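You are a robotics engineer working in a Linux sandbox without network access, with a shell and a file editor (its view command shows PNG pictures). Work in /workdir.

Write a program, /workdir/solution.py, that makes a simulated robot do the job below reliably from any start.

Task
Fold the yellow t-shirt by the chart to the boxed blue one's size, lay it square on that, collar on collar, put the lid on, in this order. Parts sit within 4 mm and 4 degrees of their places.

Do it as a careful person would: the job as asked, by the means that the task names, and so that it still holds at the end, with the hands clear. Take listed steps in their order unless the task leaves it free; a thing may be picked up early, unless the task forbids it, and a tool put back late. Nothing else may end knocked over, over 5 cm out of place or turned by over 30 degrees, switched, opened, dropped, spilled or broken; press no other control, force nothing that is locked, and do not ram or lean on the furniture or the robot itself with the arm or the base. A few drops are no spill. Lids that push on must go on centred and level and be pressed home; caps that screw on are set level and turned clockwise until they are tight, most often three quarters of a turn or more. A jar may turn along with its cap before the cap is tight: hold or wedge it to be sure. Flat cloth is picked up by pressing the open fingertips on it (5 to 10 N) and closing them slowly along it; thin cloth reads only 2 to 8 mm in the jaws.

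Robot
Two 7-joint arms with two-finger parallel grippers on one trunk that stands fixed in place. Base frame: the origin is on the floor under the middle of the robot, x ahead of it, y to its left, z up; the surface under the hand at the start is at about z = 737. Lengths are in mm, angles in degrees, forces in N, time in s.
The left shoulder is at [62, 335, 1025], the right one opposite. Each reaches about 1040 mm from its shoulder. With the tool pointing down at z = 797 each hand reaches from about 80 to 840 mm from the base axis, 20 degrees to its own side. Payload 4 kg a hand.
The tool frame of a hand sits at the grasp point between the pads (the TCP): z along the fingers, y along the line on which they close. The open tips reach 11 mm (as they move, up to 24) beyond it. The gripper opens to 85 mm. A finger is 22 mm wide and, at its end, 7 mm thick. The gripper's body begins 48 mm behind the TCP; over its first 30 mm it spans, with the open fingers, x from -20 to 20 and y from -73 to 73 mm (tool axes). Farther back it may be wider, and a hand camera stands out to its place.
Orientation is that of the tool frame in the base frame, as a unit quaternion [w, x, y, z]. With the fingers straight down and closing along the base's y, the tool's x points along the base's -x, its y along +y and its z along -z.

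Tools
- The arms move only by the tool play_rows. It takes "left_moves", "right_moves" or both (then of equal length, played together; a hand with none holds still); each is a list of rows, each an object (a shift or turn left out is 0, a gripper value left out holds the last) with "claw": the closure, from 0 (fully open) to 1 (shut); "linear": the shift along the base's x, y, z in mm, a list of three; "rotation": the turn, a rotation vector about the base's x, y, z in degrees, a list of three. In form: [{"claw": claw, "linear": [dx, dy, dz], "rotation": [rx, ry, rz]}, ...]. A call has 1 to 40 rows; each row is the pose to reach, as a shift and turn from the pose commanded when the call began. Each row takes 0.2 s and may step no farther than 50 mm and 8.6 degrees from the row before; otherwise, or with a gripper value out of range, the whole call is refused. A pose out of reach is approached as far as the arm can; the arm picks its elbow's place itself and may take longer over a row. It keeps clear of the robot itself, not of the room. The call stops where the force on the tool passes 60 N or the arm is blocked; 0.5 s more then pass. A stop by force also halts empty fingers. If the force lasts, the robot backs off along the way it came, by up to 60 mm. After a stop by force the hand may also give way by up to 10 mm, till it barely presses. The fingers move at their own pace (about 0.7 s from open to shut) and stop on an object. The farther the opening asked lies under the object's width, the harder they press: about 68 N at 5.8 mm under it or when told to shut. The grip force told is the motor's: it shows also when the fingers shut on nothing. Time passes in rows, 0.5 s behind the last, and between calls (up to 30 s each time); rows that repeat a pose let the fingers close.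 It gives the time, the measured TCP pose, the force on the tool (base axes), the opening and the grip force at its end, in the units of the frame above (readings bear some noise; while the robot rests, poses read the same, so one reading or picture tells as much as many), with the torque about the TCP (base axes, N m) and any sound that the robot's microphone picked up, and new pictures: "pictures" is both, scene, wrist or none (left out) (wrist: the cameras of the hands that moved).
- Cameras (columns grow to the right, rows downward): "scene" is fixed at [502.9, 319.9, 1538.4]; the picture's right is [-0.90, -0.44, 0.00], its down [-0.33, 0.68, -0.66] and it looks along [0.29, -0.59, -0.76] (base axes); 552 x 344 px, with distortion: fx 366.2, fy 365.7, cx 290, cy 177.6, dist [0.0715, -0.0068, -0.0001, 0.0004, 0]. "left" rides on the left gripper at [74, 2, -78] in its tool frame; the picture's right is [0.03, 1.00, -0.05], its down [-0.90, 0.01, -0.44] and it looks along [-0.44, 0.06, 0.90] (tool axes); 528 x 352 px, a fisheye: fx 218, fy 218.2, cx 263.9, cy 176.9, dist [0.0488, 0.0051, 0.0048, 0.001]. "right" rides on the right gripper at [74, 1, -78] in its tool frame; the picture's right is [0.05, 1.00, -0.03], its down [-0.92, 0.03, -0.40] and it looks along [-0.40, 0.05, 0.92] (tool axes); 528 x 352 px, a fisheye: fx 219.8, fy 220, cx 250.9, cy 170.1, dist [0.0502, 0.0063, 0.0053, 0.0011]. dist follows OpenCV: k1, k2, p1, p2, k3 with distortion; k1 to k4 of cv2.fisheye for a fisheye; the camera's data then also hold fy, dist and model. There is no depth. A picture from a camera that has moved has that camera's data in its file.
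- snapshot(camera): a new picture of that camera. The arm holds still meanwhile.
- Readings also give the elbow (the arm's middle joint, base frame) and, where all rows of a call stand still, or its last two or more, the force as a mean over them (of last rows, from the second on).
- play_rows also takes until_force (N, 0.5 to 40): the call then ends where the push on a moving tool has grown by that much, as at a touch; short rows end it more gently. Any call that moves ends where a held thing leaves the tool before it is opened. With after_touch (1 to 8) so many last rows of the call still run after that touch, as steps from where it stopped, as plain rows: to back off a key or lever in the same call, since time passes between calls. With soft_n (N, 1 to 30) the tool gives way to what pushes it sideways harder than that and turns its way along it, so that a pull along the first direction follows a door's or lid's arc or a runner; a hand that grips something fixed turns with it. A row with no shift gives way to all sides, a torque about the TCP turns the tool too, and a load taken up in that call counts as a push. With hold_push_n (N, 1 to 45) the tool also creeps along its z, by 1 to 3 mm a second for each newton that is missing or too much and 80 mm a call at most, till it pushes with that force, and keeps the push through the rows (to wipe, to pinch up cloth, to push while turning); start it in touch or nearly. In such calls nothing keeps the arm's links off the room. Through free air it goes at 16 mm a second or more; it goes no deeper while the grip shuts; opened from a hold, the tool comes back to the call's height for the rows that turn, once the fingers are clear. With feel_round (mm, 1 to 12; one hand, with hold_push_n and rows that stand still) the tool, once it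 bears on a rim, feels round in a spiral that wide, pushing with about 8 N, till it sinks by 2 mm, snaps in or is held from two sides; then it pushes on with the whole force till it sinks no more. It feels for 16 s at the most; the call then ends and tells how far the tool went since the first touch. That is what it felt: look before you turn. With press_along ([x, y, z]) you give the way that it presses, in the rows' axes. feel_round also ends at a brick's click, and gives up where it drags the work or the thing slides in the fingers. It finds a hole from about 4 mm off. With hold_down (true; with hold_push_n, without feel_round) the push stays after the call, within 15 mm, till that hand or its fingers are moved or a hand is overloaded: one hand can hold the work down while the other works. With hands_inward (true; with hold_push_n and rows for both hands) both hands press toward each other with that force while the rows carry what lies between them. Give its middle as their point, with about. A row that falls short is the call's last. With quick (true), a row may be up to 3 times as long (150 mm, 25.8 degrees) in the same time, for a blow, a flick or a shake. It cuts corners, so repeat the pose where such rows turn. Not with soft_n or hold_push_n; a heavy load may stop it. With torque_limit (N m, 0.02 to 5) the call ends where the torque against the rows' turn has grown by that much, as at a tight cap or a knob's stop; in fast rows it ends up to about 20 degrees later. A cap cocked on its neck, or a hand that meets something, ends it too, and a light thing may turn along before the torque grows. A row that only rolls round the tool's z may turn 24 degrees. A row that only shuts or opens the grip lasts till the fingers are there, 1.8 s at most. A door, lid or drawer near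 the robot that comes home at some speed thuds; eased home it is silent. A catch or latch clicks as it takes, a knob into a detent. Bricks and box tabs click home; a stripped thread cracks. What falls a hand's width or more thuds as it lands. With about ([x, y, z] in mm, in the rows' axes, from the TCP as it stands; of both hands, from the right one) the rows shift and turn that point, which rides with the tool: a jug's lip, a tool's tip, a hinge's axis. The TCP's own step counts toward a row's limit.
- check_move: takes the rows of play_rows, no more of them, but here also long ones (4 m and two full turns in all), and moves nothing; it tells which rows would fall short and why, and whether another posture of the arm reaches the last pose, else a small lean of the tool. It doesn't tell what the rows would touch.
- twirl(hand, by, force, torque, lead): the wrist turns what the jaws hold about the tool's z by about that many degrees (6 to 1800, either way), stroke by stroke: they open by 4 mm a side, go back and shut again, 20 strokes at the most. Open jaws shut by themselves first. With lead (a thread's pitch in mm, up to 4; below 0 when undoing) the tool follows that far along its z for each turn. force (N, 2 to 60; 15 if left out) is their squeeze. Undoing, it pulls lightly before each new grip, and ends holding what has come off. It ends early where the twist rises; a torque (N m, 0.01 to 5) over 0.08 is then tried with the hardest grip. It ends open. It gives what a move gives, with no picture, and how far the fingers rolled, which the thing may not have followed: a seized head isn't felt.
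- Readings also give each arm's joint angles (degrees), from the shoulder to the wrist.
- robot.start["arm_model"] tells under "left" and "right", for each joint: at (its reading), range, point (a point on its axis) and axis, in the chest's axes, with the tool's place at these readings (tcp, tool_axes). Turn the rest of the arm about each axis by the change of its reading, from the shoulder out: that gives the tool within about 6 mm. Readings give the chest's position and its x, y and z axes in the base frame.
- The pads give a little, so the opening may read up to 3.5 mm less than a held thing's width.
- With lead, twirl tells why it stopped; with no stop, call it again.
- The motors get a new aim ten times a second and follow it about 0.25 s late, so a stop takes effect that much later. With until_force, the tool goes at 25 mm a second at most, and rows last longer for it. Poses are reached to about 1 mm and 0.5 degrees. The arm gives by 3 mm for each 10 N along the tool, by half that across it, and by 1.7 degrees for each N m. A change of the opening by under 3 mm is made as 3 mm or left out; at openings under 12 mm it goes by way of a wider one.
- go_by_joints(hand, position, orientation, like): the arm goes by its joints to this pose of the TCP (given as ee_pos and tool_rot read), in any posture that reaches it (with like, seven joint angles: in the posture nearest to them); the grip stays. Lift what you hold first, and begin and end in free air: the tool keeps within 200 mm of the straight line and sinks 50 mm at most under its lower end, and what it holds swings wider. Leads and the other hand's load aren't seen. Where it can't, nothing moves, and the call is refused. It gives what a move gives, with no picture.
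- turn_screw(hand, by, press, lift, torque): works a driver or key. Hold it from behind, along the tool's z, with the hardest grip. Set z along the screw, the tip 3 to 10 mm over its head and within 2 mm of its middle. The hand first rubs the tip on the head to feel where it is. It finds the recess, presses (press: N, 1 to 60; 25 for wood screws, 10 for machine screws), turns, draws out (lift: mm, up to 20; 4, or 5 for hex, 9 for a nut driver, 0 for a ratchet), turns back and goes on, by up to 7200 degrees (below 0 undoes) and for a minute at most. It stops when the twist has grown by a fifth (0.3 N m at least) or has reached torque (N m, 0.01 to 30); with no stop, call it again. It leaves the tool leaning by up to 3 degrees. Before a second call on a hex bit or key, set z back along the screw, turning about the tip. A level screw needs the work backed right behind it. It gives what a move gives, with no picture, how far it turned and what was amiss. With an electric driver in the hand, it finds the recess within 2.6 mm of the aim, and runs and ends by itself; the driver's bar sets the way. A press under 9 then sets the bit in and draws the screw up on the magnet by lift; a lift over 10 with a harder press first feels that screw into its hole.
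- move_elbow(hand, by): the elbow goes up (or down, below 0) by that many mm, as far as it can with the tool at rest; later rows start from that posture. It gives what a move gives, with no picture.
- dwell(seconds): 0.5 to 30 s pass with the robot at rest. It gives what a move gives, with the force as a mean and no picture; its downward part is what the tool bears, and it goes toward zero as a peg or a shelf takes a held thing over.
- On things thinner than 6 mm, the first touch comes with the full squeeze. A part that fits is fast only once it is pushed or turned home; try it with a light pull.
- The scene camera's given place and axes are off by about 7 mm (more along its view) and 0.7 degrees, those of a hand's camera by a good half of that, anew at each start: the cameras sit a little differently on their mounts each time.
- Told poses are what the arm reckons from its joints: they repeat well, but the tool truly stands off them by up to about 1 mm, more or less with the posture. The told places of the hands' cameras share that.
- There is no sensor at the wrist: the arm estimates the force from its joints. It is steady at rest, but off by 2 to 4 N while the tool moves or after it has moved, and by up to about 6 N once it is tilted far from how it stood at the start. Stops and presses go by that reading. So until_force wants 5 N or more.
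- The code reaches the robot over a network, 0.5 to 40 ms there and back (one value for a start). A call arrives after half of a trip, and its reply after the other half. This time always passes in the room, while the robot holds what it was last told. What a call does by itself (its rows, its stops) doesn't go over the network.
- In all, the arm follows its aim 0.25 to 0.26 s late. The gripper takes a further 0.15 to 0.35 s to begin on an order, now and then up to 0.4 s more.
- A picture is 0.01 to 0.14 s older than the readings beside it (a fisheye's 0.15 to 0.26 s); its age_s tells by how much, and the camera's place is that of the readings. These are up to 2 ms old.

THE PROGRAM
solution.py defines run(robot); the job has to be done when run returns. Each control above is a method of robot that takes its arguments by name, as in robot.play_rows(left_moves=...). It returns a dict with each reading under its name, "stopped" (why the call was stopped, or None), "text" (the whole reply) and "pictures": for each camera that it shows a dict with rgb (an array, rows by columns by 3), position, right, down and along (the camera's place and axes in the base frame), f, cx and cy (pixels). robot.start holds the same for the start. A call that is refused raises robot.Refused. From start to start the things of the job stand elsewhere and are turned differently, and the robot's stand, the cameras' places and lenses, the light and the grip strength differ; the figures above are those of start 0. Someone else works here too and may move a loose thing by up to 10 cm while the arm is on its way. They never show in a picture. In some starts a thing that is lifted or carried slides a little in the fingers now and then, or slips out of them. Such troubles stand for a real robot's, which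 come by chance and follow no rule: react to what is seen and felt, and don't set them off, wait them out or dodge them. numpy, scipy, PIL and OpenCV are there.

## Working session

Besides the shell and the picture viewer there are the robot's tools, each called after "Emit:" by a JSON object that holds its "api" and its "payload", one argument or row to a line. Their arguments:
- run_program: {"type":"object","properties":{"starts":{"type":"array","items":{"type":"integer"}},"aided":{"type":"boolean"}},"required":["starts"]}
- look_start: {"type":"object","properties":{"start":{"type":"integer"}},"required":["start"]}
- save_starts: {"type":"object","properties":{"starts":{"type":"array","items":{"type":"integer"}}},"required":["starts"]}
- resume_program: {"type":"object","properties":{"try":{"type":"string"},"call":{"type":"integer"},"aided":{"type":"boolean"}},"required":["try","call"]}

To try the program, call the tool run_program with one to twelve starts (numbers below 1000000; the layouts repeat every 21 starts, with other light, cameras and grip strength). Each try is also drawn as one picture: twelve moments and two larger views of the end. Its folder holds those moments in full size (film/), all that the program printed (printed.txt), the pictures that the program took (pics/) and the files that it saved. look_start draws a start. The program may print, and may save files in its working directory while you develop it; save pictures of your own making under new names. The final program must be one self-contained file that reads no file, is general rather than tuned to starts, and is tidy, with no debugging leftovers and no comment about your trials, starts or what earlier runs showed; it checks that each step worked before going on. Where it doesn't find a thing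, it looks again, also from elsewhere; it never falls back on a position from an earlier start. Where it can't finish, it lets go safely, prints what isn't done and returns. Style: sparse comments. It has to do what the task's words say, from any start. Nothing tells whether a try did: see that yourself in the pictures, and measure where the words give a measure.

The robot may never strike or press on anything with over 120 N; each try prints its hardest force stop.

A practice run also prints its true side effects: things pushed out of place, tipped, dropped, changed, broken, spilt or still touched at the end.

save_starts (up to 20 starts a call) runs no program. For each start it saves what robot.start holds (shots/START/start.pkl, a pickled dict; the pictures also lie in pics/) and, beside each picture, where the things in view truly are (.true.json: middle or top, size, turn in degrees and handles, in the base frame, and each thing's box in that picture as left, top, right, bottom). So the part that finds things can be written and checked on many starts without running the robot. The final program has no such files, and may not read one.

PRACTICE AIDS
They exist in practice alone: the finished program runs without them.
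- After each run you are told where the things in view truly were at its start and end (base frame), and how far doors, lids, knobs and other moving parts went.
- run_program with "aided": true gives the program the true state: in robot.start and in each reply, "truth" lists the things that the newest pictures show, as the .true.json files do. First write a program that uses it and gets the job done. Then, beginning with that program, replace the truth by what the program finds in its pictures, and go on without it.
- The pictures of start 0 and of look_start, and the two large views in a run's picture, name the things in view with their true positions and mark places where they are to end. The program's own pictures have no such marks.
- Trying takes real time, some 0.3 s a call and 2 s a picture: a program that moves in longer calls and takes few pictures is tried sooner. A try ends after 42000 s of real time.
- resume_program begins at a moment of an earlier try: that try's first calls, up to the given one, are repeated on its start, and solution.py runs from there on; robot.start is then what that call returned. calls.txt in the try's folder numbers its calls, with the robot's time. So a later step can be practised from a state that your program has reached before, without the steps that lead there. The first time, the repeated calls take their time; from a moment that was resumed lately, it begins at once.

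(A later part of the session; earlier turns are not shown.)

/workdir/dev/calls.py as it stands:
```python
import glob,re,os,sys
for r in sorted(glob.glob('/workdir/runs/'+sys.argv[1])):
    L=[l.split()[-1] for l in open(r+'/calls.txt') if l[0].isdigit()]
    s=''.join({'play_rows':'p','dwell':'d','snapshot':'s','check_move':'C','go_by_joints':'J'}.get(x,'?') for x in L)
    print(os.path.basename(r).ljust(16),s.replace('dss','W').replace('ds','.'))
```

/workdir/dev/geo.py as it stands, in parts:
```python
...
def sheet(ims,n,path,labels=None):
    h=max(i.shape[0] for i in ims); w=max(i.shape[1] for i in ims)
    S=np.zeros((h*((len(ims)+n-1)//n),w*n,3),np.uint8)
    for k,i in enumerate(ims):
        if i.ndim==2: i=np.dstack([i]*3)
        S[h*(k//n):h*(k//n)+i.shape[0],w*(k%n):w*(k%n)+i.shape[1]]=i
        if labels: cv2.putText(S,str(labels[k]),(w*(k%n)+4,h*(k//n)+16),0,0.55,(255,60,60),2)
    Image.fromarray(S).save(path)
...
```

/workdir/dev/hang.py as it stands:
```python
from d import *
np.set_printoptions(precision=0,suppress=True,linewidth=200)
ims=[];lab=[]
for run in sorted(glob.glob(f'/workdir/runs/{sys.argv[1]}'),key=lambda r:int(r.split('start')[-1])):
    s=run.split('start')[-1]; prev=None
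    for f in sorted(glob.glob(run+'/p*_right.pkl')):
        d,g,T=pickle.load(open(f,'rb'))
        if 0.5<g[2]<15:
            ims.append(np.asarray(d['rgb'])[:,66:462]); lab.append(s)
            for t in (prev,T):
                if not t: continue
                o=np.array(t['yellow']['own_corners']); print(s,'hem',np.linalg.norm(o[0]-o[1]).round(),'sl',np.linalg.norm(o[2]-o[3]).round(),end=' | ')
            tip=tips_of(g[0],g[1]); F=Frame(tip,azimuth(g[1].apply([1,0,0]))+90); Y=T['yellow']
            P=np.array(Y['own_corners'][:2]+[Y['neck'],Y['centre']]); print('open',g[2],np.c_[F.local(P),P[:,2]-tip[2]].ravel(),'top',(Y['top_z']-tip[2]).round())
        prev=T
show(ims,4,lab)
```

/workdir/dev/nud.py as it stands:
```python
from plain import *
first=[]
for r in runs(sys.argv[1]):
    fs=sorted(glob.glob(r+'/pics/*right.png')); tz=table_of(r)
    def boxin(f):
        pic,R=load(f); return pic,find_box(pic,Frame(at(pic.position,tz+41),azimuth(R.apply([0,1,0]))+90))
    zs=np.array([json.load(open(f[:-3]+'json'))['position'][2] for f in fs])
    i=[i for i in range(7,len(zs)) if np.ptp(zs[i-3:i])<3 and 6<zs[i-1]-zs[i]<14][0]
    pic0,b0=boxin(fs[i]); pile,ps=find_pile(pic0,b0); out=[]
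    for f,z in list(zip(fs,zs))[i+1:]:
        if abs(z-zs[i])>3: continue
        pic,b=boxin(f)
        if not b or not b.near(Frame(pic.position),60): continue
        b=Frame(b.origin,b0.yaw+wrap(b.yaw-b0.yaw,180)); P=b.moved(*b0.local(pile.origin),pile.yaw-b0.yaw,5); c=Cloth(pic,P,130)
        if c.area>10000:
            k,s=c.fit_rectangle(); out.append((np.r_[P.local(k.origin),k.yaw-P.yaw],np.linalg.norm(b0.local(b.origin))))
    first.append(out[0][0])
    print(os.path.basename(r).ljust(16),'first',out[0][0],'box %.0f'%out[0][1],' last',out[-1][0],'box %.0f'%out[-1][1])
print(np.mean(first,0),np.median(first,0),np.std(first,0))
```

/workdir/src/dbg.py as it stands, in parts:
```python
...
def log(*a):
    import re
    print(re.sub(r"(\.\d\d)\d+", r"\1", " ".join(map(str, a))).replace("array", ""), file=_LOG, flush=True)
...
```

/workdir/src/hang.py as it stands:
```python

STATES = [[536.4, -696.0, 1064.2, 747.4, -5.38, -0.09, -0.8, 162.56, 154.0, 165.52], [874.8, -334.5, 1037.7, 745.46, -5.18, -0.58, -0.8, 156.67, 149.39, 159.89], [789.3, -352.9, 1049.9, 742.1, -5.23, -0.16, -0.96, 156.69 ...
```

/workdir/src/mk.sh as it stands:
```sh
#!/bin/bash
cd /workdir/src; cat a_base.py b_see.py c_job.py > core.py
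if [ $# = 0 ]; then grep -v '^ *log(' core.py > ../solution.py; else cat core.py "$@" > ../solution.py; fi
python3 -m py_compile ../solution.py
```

Emit:
{"api": "resume_program", "payload": {
  "try": "038_start3005",
  "call": 109
}}

```text
start 3005: the program ran to its end; ended at 207 s after 6 calls; force stops 0; side effects: none; picture: runs/056_start3005/film.png
truly, at the start (base frame, mm): yellow baby t-shirt middle [742.0, 72.0, 738.0], its own corners (two of the hem, then the upper outer ends) [[558.0, -49.0, 736.0], [572.0, 220.0, 738.0], [856.0, 256.0, 737.0], [829.0, -127.0, 736.0]], the middle of its top edge [877.0, 37.0, 736.0], 96% lying open; white bow lid middle [703.0, -567.0, 787.0], turned -81.0 degrees; folded blue baby t-shirt middle [752.0, -285.0, 751.0]; baby gift box middle [753.0, -283.0, 755.0], turned -72.0 degrees
truly, at the end (base frame, mm): yellow baby t-shirt middle [747.0, -281.0, 780.0], its own corners (two of the hem, then the upper outer ends) [[822.0, -203.0, 766.0], [840.0, -298.0, 766.0], [762.0, -254.0, 783.0], [764.0, -307.0, 779.0]], the middle of its top edge [831.0, -247.0, 780.0], 27% lying open; white bow lid middle [703.0, -567.0, 787.0], turned -81.0 degrees; folded blue baby t-shirt middle [752.0, -285.0, 751.0]; baby gift box middle [753.0, -283.0, 755.0], turned -72.0 degrees
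```

Emit:
{"api": "resume_program", "payload": {
  "try": "037_start90",
  "call": 109
}}

```text
start 90: the program ran to its end; ended at 201 s after 6 calls; force stops 0; side effects: none; picture: runs/057_start90/film.png
truly, at the start (base frame, mm): yellow baby t-shirt middle [718.0, 85.0, 746.0], its own corners (two of the hem, then the upper outer ends) [[524.0, -30.0, 744.0], [618.0, 137.0, 765.0], [807.0, 291.0, 743.0], [790.0, -125.0, 745.0]], the middle of its top edge [872.0, 80.0, 744.0], 95% lying open; white bow lid middle [670.0, -517.0, 793.0], turned -76.0 degrees
truly, at the end (base frame, mm): yellow baby t-shirt middle [674.0, -259.0, 785.0], its own corners (two of the hem, then the upper outer ends) [[769.0, -221.0, 776.0], [755.0, -317.0, 770.0], [681.0, -229.0, 788.0], [683.0, -297.0, 788.0]], the middle of its top edge [762.0, -268.0, 773.0], 26% lying open; white bow lid middle [670.0, -517.0, 793.0], turned -76.0 degrees; folded blue baby t-shirt middle [681.0, -263.0, 759.0]; baby gift box middle [683.0, -262.0, 762.0], turned -93.0 degrees
```

```bash
cd /workdir; cat > dev/lay.py <<'E'
import glob,sys,os
from PIL import Image
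rs=sorted(glob.glob('/workdir/runs/*_start*'))[-int(sys.argv[1]):]
S=Image.new('RGB',(450*len(rs),700))
for i,r in enumerate(rs):
    print(os.path.basename(r),*[l.strip() for l in open(r+'/log.txt') if l.startswith(('RESULT',)+(('STATE',) if len(sys.argv)>2 else ()))])
    fs=sorted(glob.glob(r+'/pics/*right.png'))
    S.paste(Image.open(fs[0]).resize((450,300)),(450*i,0)); S.paste(Image.open(fs[-1]).crop((120,0,390,240)).resize((450,400),Image.LANCZOS),(450*i,300))
S.save('/workdir/tmp/a.png')
E
python3 dev/lay.py 3 s
```

```text
055_start840020 STATE 121.21 165.52 F([ 452.6 -552.7  773.4], -30.9) F([ 452.6 -552.7  773.4], -30.9) (0, 0) STATE (0, 21) RESULT [ 4.9 -3. ] 3.20 [174.3 164.1] corners [24.5  5.2 19.2 17.7] 6.69
056_start3005 STATE 111.39 159.89 F([ 749.1 -286.3  771.5], 17.8) F([ 749.1 -286.3  771.5], 17.8) (0, 28) STATE (0, 32) RESULT [3.5 7.9] -3.89 [175.3 152.3] corners [20.2 26.3 13.4 12.7] 7.45
057_start90 STATE 118.38 160.96 F([ 678.  -262.5  768.1], -3.3) F([ 678.  -262.5  768.1], -3.3) (0, 18) STATE (0, 28) RESULT [2.1 2.9] -1.10 [163.2 140.1] corners [ 8.9 20.7 10.1  7.9] 8.11
```

View /workdir/tmp/a.png

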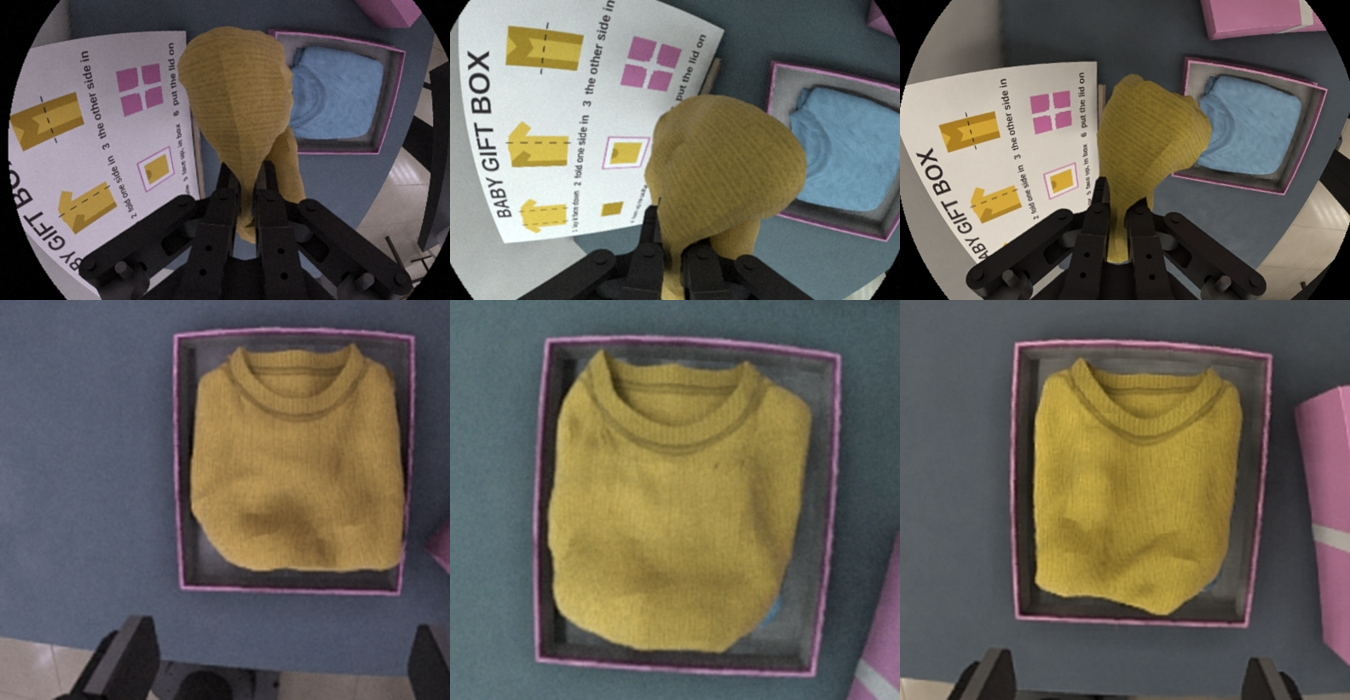

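```bash
cd /workdir/src; cat > v.py <<'E'
def PATH(end, free): return [(150, free + 22, 0), (90, free + 10, 10), (end + 68, 0.85 * free, 20), (end + 45, 0.65 * free, 30), (end + 18, 45, 40), (end-2, 28, 40), (end + 32, 26, 40), (end + 25, 34, 40), (end+5, 30, 40), (end, 26, 40)]
E
./mk.sh dbg.py hang.py t7.py v.py
```

```text
(no output)
```

Emit:
{"api": "resume_program", "payload": {
  "try": "050_start840020",
  "call": 129
}}

```text
start 840020: the program ran to its end; ended at 225 s after 6 calls; force stops 0; side effects: none; picture: runs/058_start840020/film.png
truly, at the start (base frame, mm): yellow baby t-shirt middle [643.0, -275.0, 751.0], its own corners (two of the hem, then the upper outer ends) [[425.0, -286.0, 749.0], [572.0, -61.0, 752.0], [671.0, -210.0, 761.0], [612.0, -495.0, 750.0]], the middle of its top edge [784.0, -356.0, 749.0], 92% lying open; white bow lid middle [277.0, -769.0, 799.0], turned -159.0 degrees; folded blue baby t-shirt middle [456.0, -555.0, 764.0]; baby gift box middle [458.0, -555.0, 768.0], turned -121.0 degrees
truly, at the end (base frame, mm): yellow baby t-shirt middle [449.0, -556.0, 790.0], its own corners (two of the hem, then the upper outer ends) [[560.0, -555.0, 780.0], [491.0, -661.0, 781.0], [464.0, -530.0, 804.0], [445.0, -573.0, 779.0]], the middle of its top edge [530.0, -601.0, 792.0], 28% lying open; white bow lid middle [277.0, -769.0, 799.0], turned -159.0 degrees; folded blue baby t-shirt middle [456.0, -555.0, 764.0]; baby gift box middle [458.0, -555.0, 768.0], turned -121.0 degrees
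```

Emit:
{"api": "resume_program", "payload": {
  "try": "038_start3005",
  "call": 109
}}

```text
start 3005: the program ran to its end; ended at 209 s after 6 calls; force stops 0; side effects: none; picture: runs/059_start3005/film.png
truly, at the start (base frame, mm): yellow baby t-shirt middle [742.0, 72.0, 738.0], its own corners (two of the hem, then the upper outer ends) [[558.0, -49.0, 736.0], [572.0, 220.0, 738.0], [856.0, 256.0, 737.0], [829.0, -127.0, 736.0]], the middle of its top edge [877.0, 37.0, 736.0], 96% lying open; white bow lid middle [703.0, -567.0, 787.0], turned -81.0 degrees; folded blue baby t-shirt middle [752.0, -285.0, 751.0]; baby gift box middle [753.0, -283.0, 755.0], turned -72.0 degrees
truly, at the end (base frame, mm): yellow baby t-shirt middle [750.0, -281.0, 780.0], its own corners (two of the hem, then the upper outer ends) [[823.0, -205.0, 766.0], [841.0, -300.0, 766.0], [767.0, -254.0, 784.0], [768.0, -309.0, 776.0]], the middle of its top edge [834.0, -250.0, 776.0], 27% lying open; white bow lid middle [703.0, -567.0, 787.0], turned -81.0 degrees; folded blue baby t-shirt middle [752.0, -285.0, 751.0]; baby gift box middle [753.0, -283.0, 755.0], turned -72.0 degrees
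```

Emit:
{"api": "resume_program", "payload": {
  "try": "037_start90",
  "call": 109
}}

```text
start 90: the program ran to its end; ended at 202 s after 6 calls; force stops 0; side effects: none; picture: runs/060_start90/film.png
truly, at the start (base frame, mm): yellow baby t-shirt middle [718.0, 85.0, 746.0], its own corners (two of the hem, then the upper outer ends) [[524.0, -30.0, 744.0], [618.0, 137.0, 765.0], [807.0, 291.0, 743.0], [790.0, -125.0, 745.0]], the middle of its top edge [872.0, 80.0, 744.0], 95% lying open; white bow lid middle [670.0, -517.0, 793.0], turned -76.0 degrees
truly, at the end (base frame, mm): yellow baby t-shirt middle [675.0, -259.0, 785.0], its own corners (two of the hem, then the upper outer ends) [[768.0, -219.0, 775.0], [755.0, -316.0, 770.0], [682.0, -225.0, 787.0], [684.0, -297.0, 787.0]], the middle of its top edge [765.0, -267.0, 771.0], 25% lying open; white bow lid middle [670.0, -517.0, 793.0], turned -76.0 degrees; folded blue baby t-shirt middle [681.0, -263.0, 759.0]; baby gift box middle [683.0, -262.0, 762.0], turned -93.0 degrees
```

```bash
cd /workdir; python3 dev/lay.py 3
```

```text
058_start840020 RESULT [ 5.1 -3.9] 3.35 [173.7 163.7] corners [23.5  5.5 18.3 16.4] 7.80
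059_start3005 RESULT [7.4 5.8] -5.19 [171.9 153.5] corners [13.7 24.1 14.4  8.8] 8.27
060_start90 RESULT [3.6 1.7] 0.54 [162.7 140. ] corners [ 9.7 18.7 10.5  9.4] 8.51
```

View /workdir/tmp/a.png

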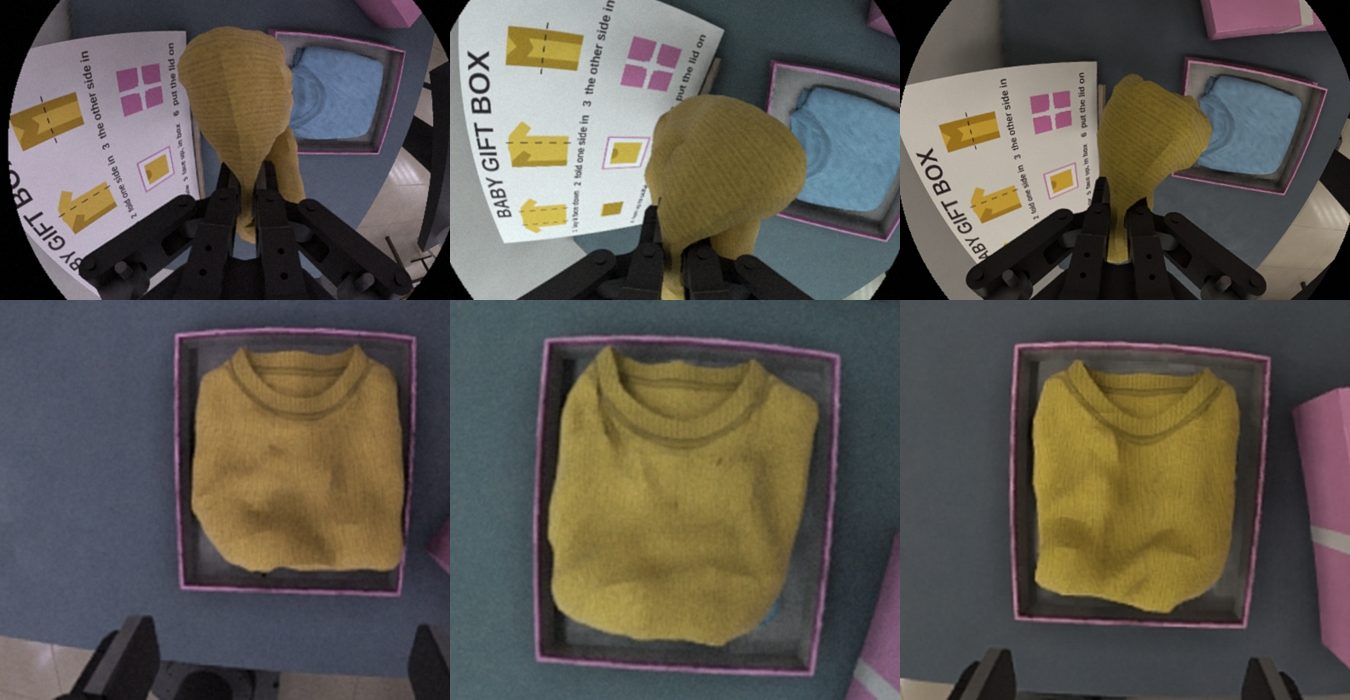

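```bash
cd /workdir/src; ./mk.sh; awk 'length>120{print FILENAME": "FNR}' ../solution.py; for k in a_base b_see c_job; do cp $k.py old/${k:0:1}061.py; done; cp ../solution.py old/solution061.py; md5sum ../solution.py; diff old/solution050.py ../solution.py; tail -15 ../solution.py
```

```text
4e7f8ef0e8b17a344922e44723197783  ../solution.py
1033,1034c1033,1034
<     def draw_along(self, picture, shift):
<         """Draw the packet along the box with one finger, while the other holds the wall from outside."""
---
>     def draw_along(self, picture, v, shift):
>         """Draw a side of the packet along the box with one finger, while the other holds the wall from outside."""
1037c1037
<         wall = self.level(self.box, PILE_HEIGHT + 1).origin + inner / 2 * way
---
>         wall = self.level(self.box, PILE_HEIGHT + 1)(0, v) + inner / 2 * way
1039c1039
<         fingers = np.linspace((-72, 11), (abs(shift) - 68, 4), 3)
---
>         fingers = np.linspace((-72, 11), (0.7 * abs(shift) - 69.5, 5), 3)
1041c1041
<         self.arms.go({"right": [(p + 120 * UP, R, span), (p + 33 * UP, R)]})
---
>         self.arms.go({"right": [(p + 50 * UP, R, span), (p + 33 * UP, R)]})
1045c1045
<         self.arms.move({"right": [(self.arms.aim["right"][0] + 30 * UP, R)]})
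---
>         self.arms.move({"right": [(self.arms.aim["right"][0] + 45 * UP, R)]})
1061c1061,1062
<                 self.draw_along(cloth.picture, error[0] * start.u @ self.box.u)
---
>                 for v in (-45, 45):
>                     self.draw_along(cloth.picture, v, error[0] * start.u @ self.box.u - v * np.radians(error[2]))
            self.arms.move({hand: [(None, None, 70)]})
        self.travel()


def run(robot):
    job = Job(robot)
    steps = {"find the things": job.survey, "fold the yellow t-shirt": job.fold,
             "lay it on the blue one": job.lay_in, "put the lid on": job.put_lid_on}
    try:
        for name in list(steps):
            steps[name]()
            del steps[name]
    except Exception as trouble:
        print(f"Stopped: {trouble}. Not done: {', '.join(steps)}.")
    job.let_go()
```

Emit:
{"api": "run_program", "payload": {
  "starts": [945000,945001,945002,945003,945004,945005,945006,945008,945010,945012,945017,945020]
}}

```text
start 945000: the program ran to its end; ended at 222 s after 134 calls; force stops 0; side effects: none; picture: runs/061_start945000/film.png
truly, at the start (base frame, mm): yellow baby t-shirt middle [732.0, 55.0, 740.0], its own corners (two of the hem, then the upper outer ends) [[552.0, -65.0, 748.0], [552.0, 187.0, 741.0], [824.0, 262.0, 740.0], [809.0, -155.0, 738.0]], the middle of its top edge [891.0, 51.0, 739.0], 100% lying open; white bow lid middle [622.0, -568.0, 789.0], turned -85.0 degrees; folded blue baby t-shirt middle [659.0, -270.0, 754.0]; baby gift box middle [661.0, -269.0, 757.0], turned -94.0 degrees
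truly, at the end (base frame, mm): yellow baby t-shirt middle [649.0, -267.0, 778.0], its own corners (two of the hem, then the upper outer ends) [[745.0, -210.0, 775.0], [711.0, -317.0, 770.0], [666.0, -235.0, 784.0], [656.0, -308.0, 782.0]], the middle of its top edge [741.0, -280.0, 768.0], 29% lying open; white bow lid middle [662.0, -269.0, 793.0], turned -94.0 degrees; baby gift box middle [661.0, -269.0, 757.0], turned -94.0 degrees

start 945001: the program ran to its end; ended at 245 s after 145 calls; force stops 0; side effects: none; picture: runs/061_start945001/film.png
truly, at the start (base frame, mm): yellow baby t-shirt middle [722.0, -58.0, 745.0], its own corners (two of the hem, then the upper outer ends) [[508.0, -138.0, 744.0], [691.0, -34.0, 767.0], [851.0, 131.0, 745.0], [752.0, -275.0, 744.0]], the middle of its top edge [873.0, -89.0, 743.0], 94% lying open; white bow lid middle [684.0, -649.0, 792.0], turned -117.0 degrees; folded blue baby t-shirt middle [593.0, -373.0, 758.0]; baby gift box middle [595.0, -372.0, 761.0], turned -101.0 degrees
truly, at the end (base frame, mm): yellow baby t-shirt middle [581.0, -367.0, 781.0], its own corners (two of the hem, then the upper outer ends) [[683.0, -300.0, 791.0], [651.0, -456.0, 781.0], [593.0, -333.0, 786.0], [584.0, -408.0, 775.0]], the middle of its top edge [672.0, -390.0, 772.0], 31% lying open; white bow lid middle [596.0, -372.0, 796.0], turned -100.0 degrees; folded blue baby t-shirt middle [594.0, -373.0, 758.0]; baby gift box middle [597.0, -372.0, 761.0], turned -101.0 degrees

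start 945002: the program ran to its end; ended at 251 s after 144 calls; force stops 0; side effects: none; picture: runs/061_start945002/film.png
truly, at the start (base frame, mm): yellow baby t-shirt middle [742.0, 72.0, 738.0], its own corners (two of the hem, then the upper outer ends) [[558.0, -49.0, 736.0], [572.0, 220.0, 738.0], [856.0, 256.0, 737.0], [829.0, -127.0, 736.0]], the middle of its top edge [877.0, 37.0, 736.0], 96% lying open; white bow lid middle [703.0, -567.0, 787.0], turned -81.0 degrees
truly, at the end (base frame, mm): yellow baby t-shirt middle [740.0, -284.0, 777.0], its own corners (two of the hem, then the upper outer ends) [[821.0, -225.0, 775.0], [841.0, -279.0, 767.0], [748.0, -261.0, 777.0], [755.0, -324.0, 771.0]], the middle of its top edge [820.0, -252.0, 784.0], 26% lying open; white bow lid middle [754.0, -284.0, 791.0], turned -72.0 degrees; folded blue baby t-shirt middle [752.0, -285.0, 751.0]; baby gift box middle [754.0, -283.0, 755.0], turned -72.0 degrees

start 945003: the program ran to its end; ended at 254 s after 155 calls; force stops 0; side effects: none; picture: runs/061_start945003/film.png
truly, at the start (base frame, mm): yellow baby t-shirt middle [650.0, -269.0, 737.0], its own corners (two of the hem, then the upper outer ends) [[424.0, -288.0, 737.0], [566.0, -59.0, 740.0], [835.0, -138.0, 738.0], [614.0, -494.0, 738.0]], the middle of its top edge [786.0, -355.0, 737.0], 100% lying open; white bow lid middle [341.0, -791.0, 785.0], turned -108.0 degrees; folded blue baby t-shirt middle [415.0, -563.0, 751.0]; baby gift box middle [417.0, -563.0, 755.0], turned -113.0 degrees
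truly, at the end (base frame, mm): yellow baby t-shirt middle [399.0, -552.0, 771.0], its own corners (two of the hem, then the upper outer ends) [[491.0, -568.0, 770.0], [465.0, -618.0, 769.0], [422.0, -513.0, 773.0], [388.0, -591.0, 769.0]], the middle of its top edge [471.0, -596.0, 779.0], 26% lying open; white bow lid middle [408.0, -557.0, 789.0], turned -115.0 degrees; folded blue baby t-shirt middle [410.0, -559.0, 750.0]; baby gift box middle [409.0, -557.0, 755.0], turned -114.0 degrees

start 945004: the program ran to its end; ended at 274 s after 164 calls; force stops 0; side effects: none; picture: runs/061_start945004/film.png
truly, at the start (base frame, mm): yellow baby t-shirt middle [687.0, 188.0, 749.0], its own corners (two of the hem, then the upper outer ends) [[554.0, 56.0, 748.0], [493.0, 303.0, 750.0], [754.0, 404.0, 749.0], [790.0, -12.0, 749.0]], the middle of its top edge [846.0, 202.0, 748.0], 100% lying open; white bow lid middle [708.0, -449.0, 798.0], turned -107.0 degrees
truly, at the end (base frame, mm): yellow baby t-shirt middle [738.0, -182.0, 783.0], its own corners (two of the hem, then the upper outer ends) [[829.0, -161.0, 783.0], [816.0, -215.0, 781.0], [757.0, -140.0, 782.0], [737.0, -213.0, 776.0]], the middle of its top edge [826.0, -190.0, 780.0], 26% lying open; white bow lid middle [752.0, -182.0, 802.0], turned -94.0 degrees; baby gift box middle [751.0, -182.0, 767.0], turned -94.0 degrees

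start 945005: the program ran to its end; ended at 262 s after 154 calls; force stops 0; side effects: none; picture: runs/061_start945005/film.png
truly, at the start (base frame, mm): yellow baby t-shirt middle [719.0, 60.0, 735.0], its own corners (two of the hem, then the upper outer ends) [[693.0, 41.0, 746.0], [541.0, 200.0, 739.0], [817.0, 257.0, 733.0], [781.0, -159.0, 733.0]], the middle of its top edge [871.0, 43.0, 733.0], 93% lying open; white bow lid middle [650.0, -555.0, 780.0], turned -108.0 degrees; folded blue baby t-shirt middle [677.0, -297.0, 747.0]; baby gift box middle [679.0, -297.0, 750.0], turned -106.0 degrees
truly, at the end (base frame, mm): yellow baby t-shirt middle [669.0, -293.0, 767.0], its own corners (two of the hem, then the upper outer ends) [[768.0, -275.0, 772.0], [736.0, -356.0, 761.0], [687.0, -263.0, 769.0], [662.0, -330.0, 761.0]], the middle of its top edge [754.0, -321.0, 760.0], 26% lying open; white bow lid middle [683.0, -298.0, 784.0], turned -106.0 degrees; folded blue baby t-shirt middle [678.0, -298.0, 746.0]; baby gift box middle [681.0, -298.0, 750.0], turned -106.0 degrees

start 945006: the program ran to its end; ended at 258 s after 154 calls; force stops 0; side effects: none; picture: runs/061_start945006/film.png
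truly, at the start (base frame, mm): yellow baby t-shirt middle [718.0, 85.0, 746.0], its own corners (two of the hem, then the upper outer ends) [[524.0, -30.0, 744.0], [618.0, 137.0, 765.0], [807.0, 291.0, 743.0], [790.0, -125.0, 745.0]], the middle of its top edge [872.0, 80.0, 744.0], 95% lying open; white bow lid middle [670.0, -517.0, 793.0], turned -76.0 degrees; folded blue baby t-shirt middle [681.0, -263.0, 759.0]; baby gift box middle [683.0, -262.0, 762.0], turned -93.0 degrees
truly, at the end (base frame, mm): yellow baby t-shirt middle [665.0, -262.0, 779.0], its own corners (two of the hem, then the upper outer ends) [[759.0, -224.0, 778.0], [751.0, -317.0, 774.0], [670.0, -235.0, 779.0], [671.0, -307.0, 775.0]], the middle of its top edge [749.0, -275.0, 777.0], 27% lying open; white bow lid middle [677.0, -261.0, 797.0], turned -93.0 degrees; folded blue baby t-shirt middle [677.0, -263.0, 758.0]; baby gift box middle [677.0, -261.0, 762.0], turned -93.0 degrees

start 945008: the program ran to its end; ended at 274 s after 168 calls; force stops 0; side effects: none; picture: runs/061_start945008/film.png
truly, at the start (base frame, mm): yellow baby t-shirt middle [706.0, 47.0, 733.0], its own corners (two of the hem, then the upper outer ends) [[510.0, -66.0, 733.0], [540.0, 201.0, 735.0], [817.0, 245.0, 734.0], [769.0, -171.0, 734.0]], the middle of its top edge [865.0, 29.0, 732.0], 100% lying open; white bow lid middle [624.0, -597.0, 783.0], turned -52.0 degrees; folded blue baby t-shirt middle [663.0, -306.0, 747.0]; baby gift box middle [665.0, -305.0, 751.0], turned -98.0 degrees
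truly, at the end (base frame, mm): yellow baby t-shirt middle [654.0, -303.0, 771.0], its own corners (two of the hem, then the upper outer ends) [[742.0, -278.0, 766.0], [720.0, -344.0, 766.0], [677.0, -257.0, 773.0], [656.0, -352.0, 769.0]], the middle of its top edge [743.0, -331.0, 760.0], 27% lying open; white bow lid middle [665.0, -306.0, 787.0], turned -98.0 degrees; baby gift box middle [665.0, -306.0, 751.0], turned -98.0 degrees

start 945010: the program ran to its end; ended at 244 s after 144 calls; force stops 0; side effects: none; picture: runs/061_start945010/film.png
truly, at the start (base frame, mm): yellow baby t-shirt middle [702.0, 106.0, 737.0], its own corners (two of the hem, then the upper outer ends) [[520.0, -21.0, 735.0], [525.0, 248.0, 739.0], [760.0, 186.0, 766.0], [790.0, -96.0, 736.0]], the middle of its top edge [863.0, 110.0, 735.0], 97% lying open; white bow lid middle [758.0, -484.0, 786.0], turned -102.0 degrees; folded blue baby t-shirt middle [646.0, -237.0, 750.0]; baby gift box middle [648.0, -236.0, 754.0], turned -89.0 degrees
truly, at the end (base frame, mm): yellow baby t-shirt middle [634.0, -235.0, 775.0], its own corners (two of the hem, then the upper outer ends) [[729.0, -189.0, 771.0], [717.0, -286.0, 769.0], [651.0, -202.0, 786.0], [641.0, -278.0, 771.0]], the middle of its top edge [723.0, -239.0, 768.0], 26% lying open; white bow lid middle [648.0, -235.0, 790.0], turned -88.0 degrees; baby gift box middle [648.0, -236.0, 754.0], turned -89.0 degrees

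start 945012: the program ran to its end; ended at 230 s after 140 calls; force stops 0; side effects: none; picture: runs/061_start945012/film.png
truly, at the start (base frame, mm): yellow baby t-shirt middle [737.0, 105.0, 752.0], its own corners (two of the hem, then the upper outer ends) [[552.0, -26.0, 752.0], [559.0, 243.0, 754.0], [830.0, 312.0, 753.0], [820.0, -107.0, 753.0]], the middle of its top edge [898.0, 101.0, 751.0], 100% lying open; white bow lid middle [736.0, -530.0, 803.0], turned -76.0 degrees
truly, at the end (base frame, mm): yellow baby t-shirt middle [740.0, -242.0, 787.0], its own corners (two of the hem, then the upper outer ends) [[826.0, -192.0, 790.0], [830.0, -319.0, 791.0], [741.0, -200.0, 783.0], [754.0, -285.0, 776.0]], the middle of its top edge [831.0, -233.0, 797.0], 29% lying open; white bow lid middle [755.0, -243.0, 807.0], turned -87.0 degrees; baby gift box middle [754.0, -243.0, 770.0], turned -87.0 degrees

start 945017: the program ran to its end; ended at 244 s after 151 calls; force stops 0; side effects: none; picture: runs/061_start945017/film.png
truly, at the start (base frame, mm): yellow baby t-shirt middle [732.0, -78.0, 751.0], its own corners (two of the hem, then the upper outer ends) [[522.0, -161.0, 750.0], [592.0, 99.0, 752.0], [873.0, 99.0, 751.0], [771.0, -263.0, 759.0]], the middle of its top edge [885.0, -122.0, 750.0], 100% lying open; white bow lid middle [630.0, -701.0, 800.0], turned -98.0 degrees; folded blue baby t-shirt middle [589.0, -412.0, 764.0]; baby gift box middle [591.0, -411.0, 768.0], turned -114.0 degrees
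truly, at the end (base frame, mm): yellow baby t-shirt middle [579.0, -406.0, 784.0], its own corners (two of the hem, then the upper outer ends) [[676.0, -414.0, 785.0], [645.0, -478.0, 780.0], [601.0, -365.0, 781.0], [564.0, -429.0, 781.0]], the middle of its top edge [651.0, -449.0, 778.0], 26% lying open; white bow lid middle [591.0, -411.0, 804.0], turned -115.0 degrees; folded blue baby t-shirt middle [589.0, -412.0, 764.0]; baby gift box middle [591.0, -411.0, 768.0], turned -114.0 degrees

start 945020: the program ran to its end; ended at 251 s after 149 calls; force stops 0; side effects: none; picture: runs/061_start945020/film.png
truly, at the start (base frame, mm): yellow baby t-shirt middle [643.0, -275.0, 751.0], its own corners (two of the hem, then the upper outer ends) [[425.0, -286.0, 749.0], [572.0, -61.0, 752.0], [671.0, -210.0, 761.0], [612.0, -495.0, 750.0]], the middle of its top edge [784.0, -356.0, 749.0], 92% lying open; white bow lid middle [276.0, -769.0, 799.0], turned -159.0 degrees; folded blue baby t-shirt middle [456.0, -555.0, 764.0]; baby gift box middle [458.0, -555.0, 768.0], turned -121.0 degrees
truly, at the end (base frame, mm): yellow baby t-shirt middle [452.0, -547.0, 784.0], its own corners (two of the hem, then the upper outer ends) [[545.0, -570.0, 786.0], [507.0, -640.0, 786.0], [448.0, -517.0, 787.0], [438.0, -580.0, 776.0]], the middle of its top edge [522.0, -591.0, 795.0], 27% lying open; white bow lid middle [467.0, -553.0, 803.0], turned -121.0 degrees; baby gift box middle [466.0, -552.0, 768.0], turned -120.0 degrees
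```

```bash
cd /workdir/dev; python3 corners.py '061_*'; python3 nud.py '061_*'; python3 calls.py '061_*'; python3 judge.py '061_*'; cat ../runs/061_*/printed.txt
```

```text
061_start945002 2 [ 9.8 18.8 16.  17.4] 0.979 [-1.8  2.8]
061_start945005 5 [13.   7.6 12.7 11.9] 0.989 [3.9 1.8]
061_start945001 1 [11.4  8.   5.6 12. ] 1.0 [-3.1  1.5]
061_start945012 12 [ 7.9 11.1 13.1  6.8] 0.983 [-0.2  3.7]
061_start945020 20 [ 3.9  9.5 15.8 16.2] 0.967 [-3.4 -4.2]
061_start945010 10 [7.6 8.5 9.2 9.2] 1.006 [-2.7  0.2]
061_start945004 4 [ 8.4  1.9 13.6  9.2] 0.997 [-2.3  4.1]
061_start945006 6 [ 7.9  3.4  4.4 11.3] 0.999 [-6.7 -2.1]
061_start945000 0 [ 6.   3.   7.  16.2] 0.992 [ 0.4 -0.8]
061_start945008 8 [ 5.3  4.  11.1  8. ] 1.0 [ 0.6 -1.7]
061_start945017 17 [ 4.9  4.8 11.2 10.4] 0.995 [-1.9 -0.5]
061_start945003 3 [ 4.2  4.5 12.1 14.8] 0.984 [-7.6 -0.9]
12 [ 4.9  8.4 12.8]
061_start945000  first [ 0.4 -0.8  0.3] box 0  last [ 0.4 -0.8  0.3] box 0
061_start945001  first [-3.1  1.5  0.9] box 1  last [-3.3  1.5  0.8] box 1
061_start945002  first [-1.8  2.8  1.6] box 0  last [-1.9  2.9  1.5] box 0
061_start945003  first [-7.6 -0.9 -2.1] box 1  last [-0.7 -0.7 -0.5] box 12
061_start945004  first [-2.3  4.1  3. ] box 1  last [-1.6  0.   1.2] box 1
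061_start945005  first [ 3.9  1.8 -0.5] box 0  last [-0.2  0.8  0.2] box 1
061_start945006  first [-6.7 -2.1 -2.6] box 1  last [-1.2 -1.6 -1.5] box 6
061_start945008  first [ 0.6 -1.7 -2.5] box 1  last [ 0.7 -2.  -2.5] box 1
061_start945010  first [-2.7  0.2 -1.9] box 0  last [-2.6  0.2 -2. ] box 1
061_start945012  first [-0.2  3.7 -2. ] box 0  last [-0.6  0.5  0.2] box 0
061_start945017  first [-1.9 -0.5 -4.1] box 0  last [-1.8 -0.  -1.3] box 1
061_start945020  first [-3.4 -4.2 -0. ] box 0  last [-2.3 -2.7  0.6] box 8
[-2.1  0.3 -0.8] [-2.1 -0.2 -1.2] [3.  2.4 2. ]
061_start945000  pp.ppppp.p.p.p.p.p.p.p.CpWpppppp.p.CpWpppppp.p.CpWpppWpppp.p.ppppp.pJpppp.pppp.p.p.p.pppp.ppd.pdpppp.p
061_start945001  pp.ppppp.p.p.p.p.p.p.p.CpWpppp.CpWpppppp.p.CpWpppppp.p.CpWpppWpppp.p.ppppp.pJpppp.pppp.p.p.p.pppp.ppd.pdpppp.p
061_start945002  pp.ppppp.p.p.p.p.p.p.p.CpWpppp.CpWpppppp.p.CpWpppppp.p.CpWpppWpppp.p.ppppp.pJpppp.pppp.p.p.p.pppp.ppd.pdppp.p
061_start945003  pp.ppppp.p.p.p.p.p.p.p.CpWpppppp.p.CpWpppppp.p.CpWpppWpppp.p.ppppp.pJpppp.pppp.pppppppppp.pppppppppp.p.p.pppp.ppd.pdpppp.p
061_start945004  pp.ppppp.p.p.p.p.p.p.p.CpWpppppp.p.CpWpppppp.p.CpWpppWpppp.p.ppppp.pJpppp.pppp.ppppp.p.p.pppp.ppd.pdpdpdpppp.p.pppp.ppd.pdpppp.p
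061_start945005  pp.ppppp.p.p.p.p.p.p.p.CpWpppp.CpWpppppp.p.CpWpppppp.p.CpWpppWpppp.p.ppppp.pJpppp.pppp.pppppppppp.p.p.pppp.ppd.pdpppp.p
061_start945006  pp.ppppp.p.p.p.p.p.p.p.CpWpppp.CpWpppppp.p.CpWpppppp.p.CpWpppWpppp.p.ppppp.pJpppp.pppp.pppppppppp.p.p.pppp.ppd.pdpppp.p
061_start945008  pp.ppppp.p.p.p.p.p.p.p.CpWpppppp.p.CpWpppppp.p.CpWpppWpppp.p.ppppp.pJpppp.pppp.p.p.pppp.ppdppp.p.p.pppp.pppp.p.p.pppp.ppd.pdppp.p
061_start945010  pp.ppppp.p.p.p.p.p.p.p.CpWpppp.CpWpppppp.p.CpWpppppp.p.CpWpppWpppp.p.ppppp.pJpppp.pppp.p.p.p.pppp.ppd.pdppp.p
061_start945012  pp.ppppp.p.p.p.p.p.p.p.CpWpppppp.p.CpWpppppp.p.CpWpppWpppp.p.ppppp.pJpppp.pppp.ppppp.p.p.p.pppp.ppd.pdppp.p
061_start945017  pp.ppppp.p.p.p.p.p.p.p.CpWpppp.CpWpppppp.p.CpWpppppp.p.CpWpppWpppp.p.ppppp.pJpppp.pppp.ppppp.p.p.p.pppp.ppd.pdppp.p
061_start945020  pp.ppppp.p.p.p.p.p.p.p.CpWpppp.CpWpppppp.p.CpWpppppp.p.CpWpppWpppp.p.ppppp.pJpppp.pppp.ppppp.p.p.pppp.ppd.pdpppp.p
061_start945000 off [ 0.4 -0.8] bb [ 4. -1.] 0.3 size [12.2  6.3] ext [23.2  9.6] past blue 15.6 own 9.3 [10  4  3  3] 
061_start945001 off [-3.3  1.5] bb [0. 1.] 0.8 size [12.7 16. ] ext [27.  20.9] past blue 13.5 own 11.0 [13  4  2  5] 
061_start945002 off [-1.9  2.9] bb [-1.  2.] 1.5 size [8.9 4.2] ext [25.3  6.6] past blue 13.6 own 8.1 [10 12  2  3] 
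061_start945003 off [-0.7 -0.7] bb [3. 2.] -0.5 size [-2.1 -7. ] ext [9.  1.1] past blue 7.5 own 8.9 [10  4  8  4] 
061_start945004 off [-1.6  0. ] bb [ 2. -1.] 1.2 size [ 4.2 -5. ] ext [12.6 -0.9] past blue 8.3 own 8.8 [12  3  3  1] 
061_start945005 off [-0.2  0.8] bb [3. 2.] 0.2 size [ 6.4 -5. ] ext [16.7 -0.6] past blue 11.4 own 8.4 [10  4  4  2] 
061_start945006 off [-1.2 -1.6] bb [ 3. -1.] -1.5 size [-0.2 -2.9] ext [10.6  2.7] past blue 8.3 own 8.6 [11  4  6  5] 
061_start945008 off [ 0.7 -2. ] bb [ 5. -2.] -2.5 size [11.1 -5.8] ext [23.3  1.4] past blue 16.7 own 8.9 [12  3  5  2] 
061_start945010 off [-2.6  0.2] bb [-1.  0.] -2.0 size [8.3 2.8] ext [27.8  5.7] past blue 14.9 own 9.8 [11  9  4  2] 
061_start945012 off [-0.6  0.5] bb [ 2. -1.] 0.2 size [10.5  5.3] ext [21.  14.7] past blue 12.5 own 8.0 [9 2 4 9] 
061_start945017 off [-1.8 -0. ] bb [2. 2.] -1.3 size [ 2.5 -9.1] ext [11.8  4. ] past blue 7.9 own 7.9 [10  2 10  8] 
061_start945020 off [-2.3 -2.7] bb [-0. -2.] 0.6 size [2.  4.9] ext [11. 11.] past blue 7.5 own 7.2 [8 4 5 3] 
```

View /workdir/tmp/a.png

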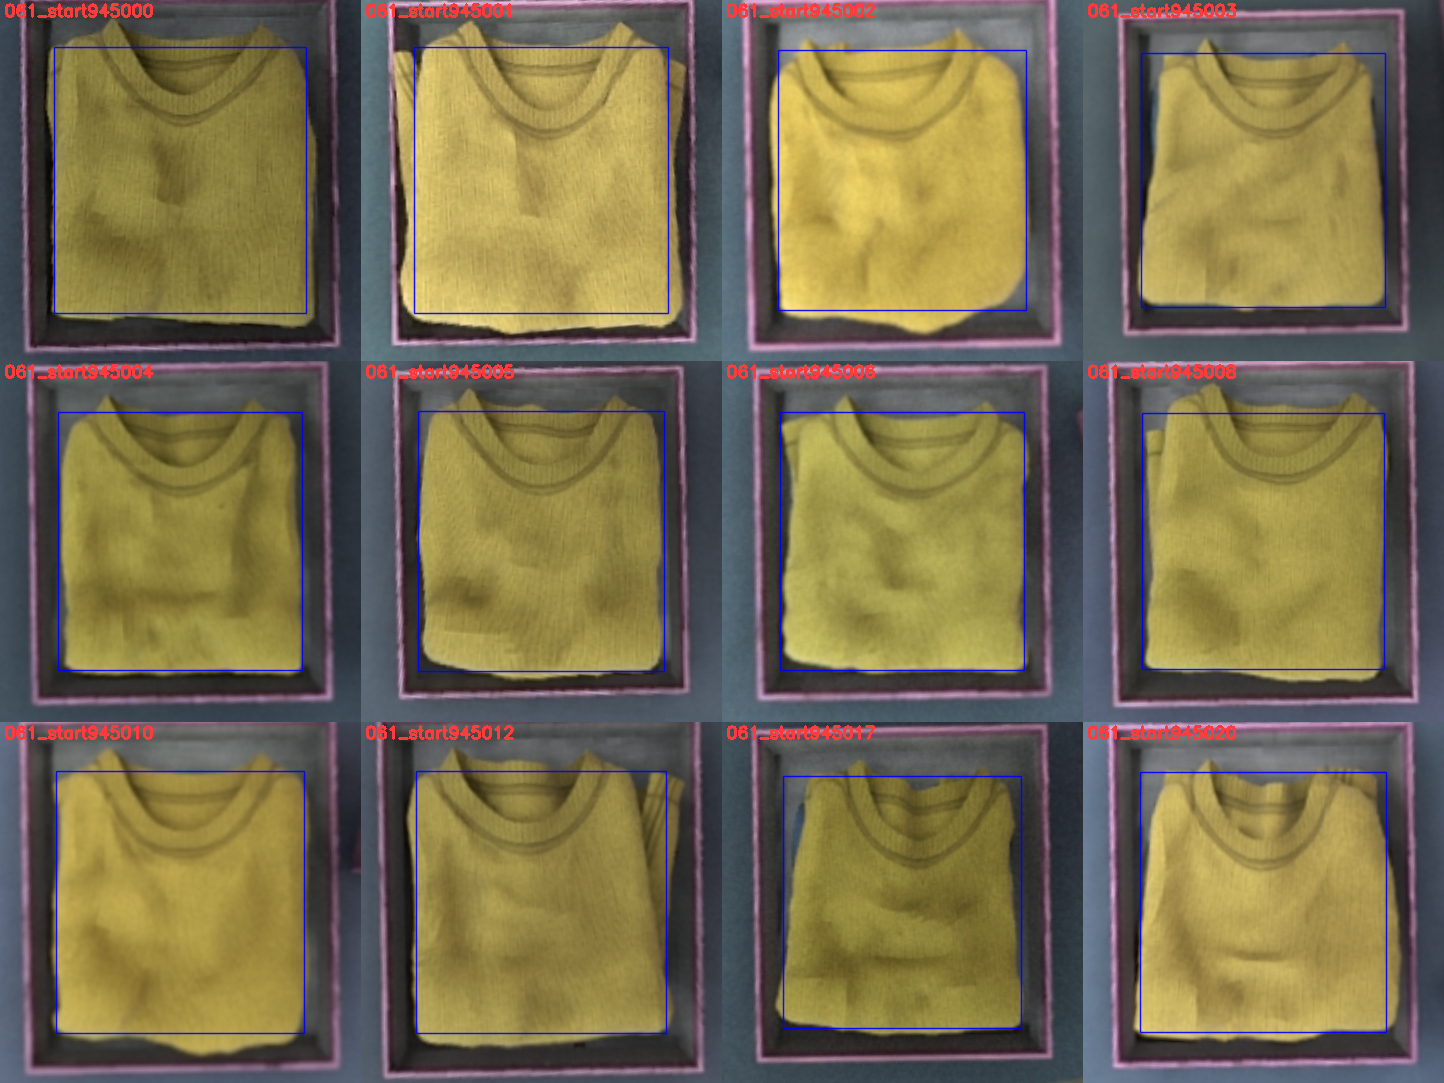

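```bash
cd /workdir; python3 - <<'E'
import sys,glob,os
sys.path.insert(0,'/workdir/dev')
from geo import *
fs=sorted(glob.glob('/workdir/runs/061_start945004/pics/*right.png'))[-8:]+sorted(glob.glob('/workdir/runs/061_start945008/pics/*right.png'))[-12:]
sheet([np.array(Image.open(f).convert('RGB').resize((440,293))) for f in fs],4,'/workdir/tmp/a.png',[f.split('/')[3][-6:]+' '+os.path.basename(f)[:3] for f in fs])
E
tail -32 runs/061_start945004/calls.txt | tr '\n' ';'; ls runs/061_start945004/film
```

```text
133 228.3 s dwell;134 233.6 s play_rows;135 234.7 s dwell;136 236.0 s play_rows;137 236.9 s play_rows;138 238.0 s play_rows;139 238.9 s play_rows;140 239.9 s dwell;141 239.9 s snapshot;142 241.8 s play_rows;143 242.8 s dwell;144 242.8 s snapshot;145 245.1 s play_rows;146 250.1 s play_rows;147 251.2 s play_rows;148 251.9 s play_rows;149 252.9 s dwell;150 252.9 s snapshot;151 254.5 s play_rows;152 257.7 s play_rows;153 258.7 s dwell;154 259.8 s dwell;155 259.8 s snapshot;156 264.7 s play_rows;157 265.7 s dwell;158 266.8 s play_rows;159 267.7 s play_rows;160 268.8 s play_rows;161 269.9 s play_rows;162 270.9 s dwell;163 270.9 s snapshot;164 274.0 s play_rows;00_0s.png
01_21s.png
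02_40s.png
03_60s.png
04_82s.png
05_101s.png
06_114s.png
07_139s.png
08_166s.png
09_197s.png
10_236s.png
11_274s.png
```

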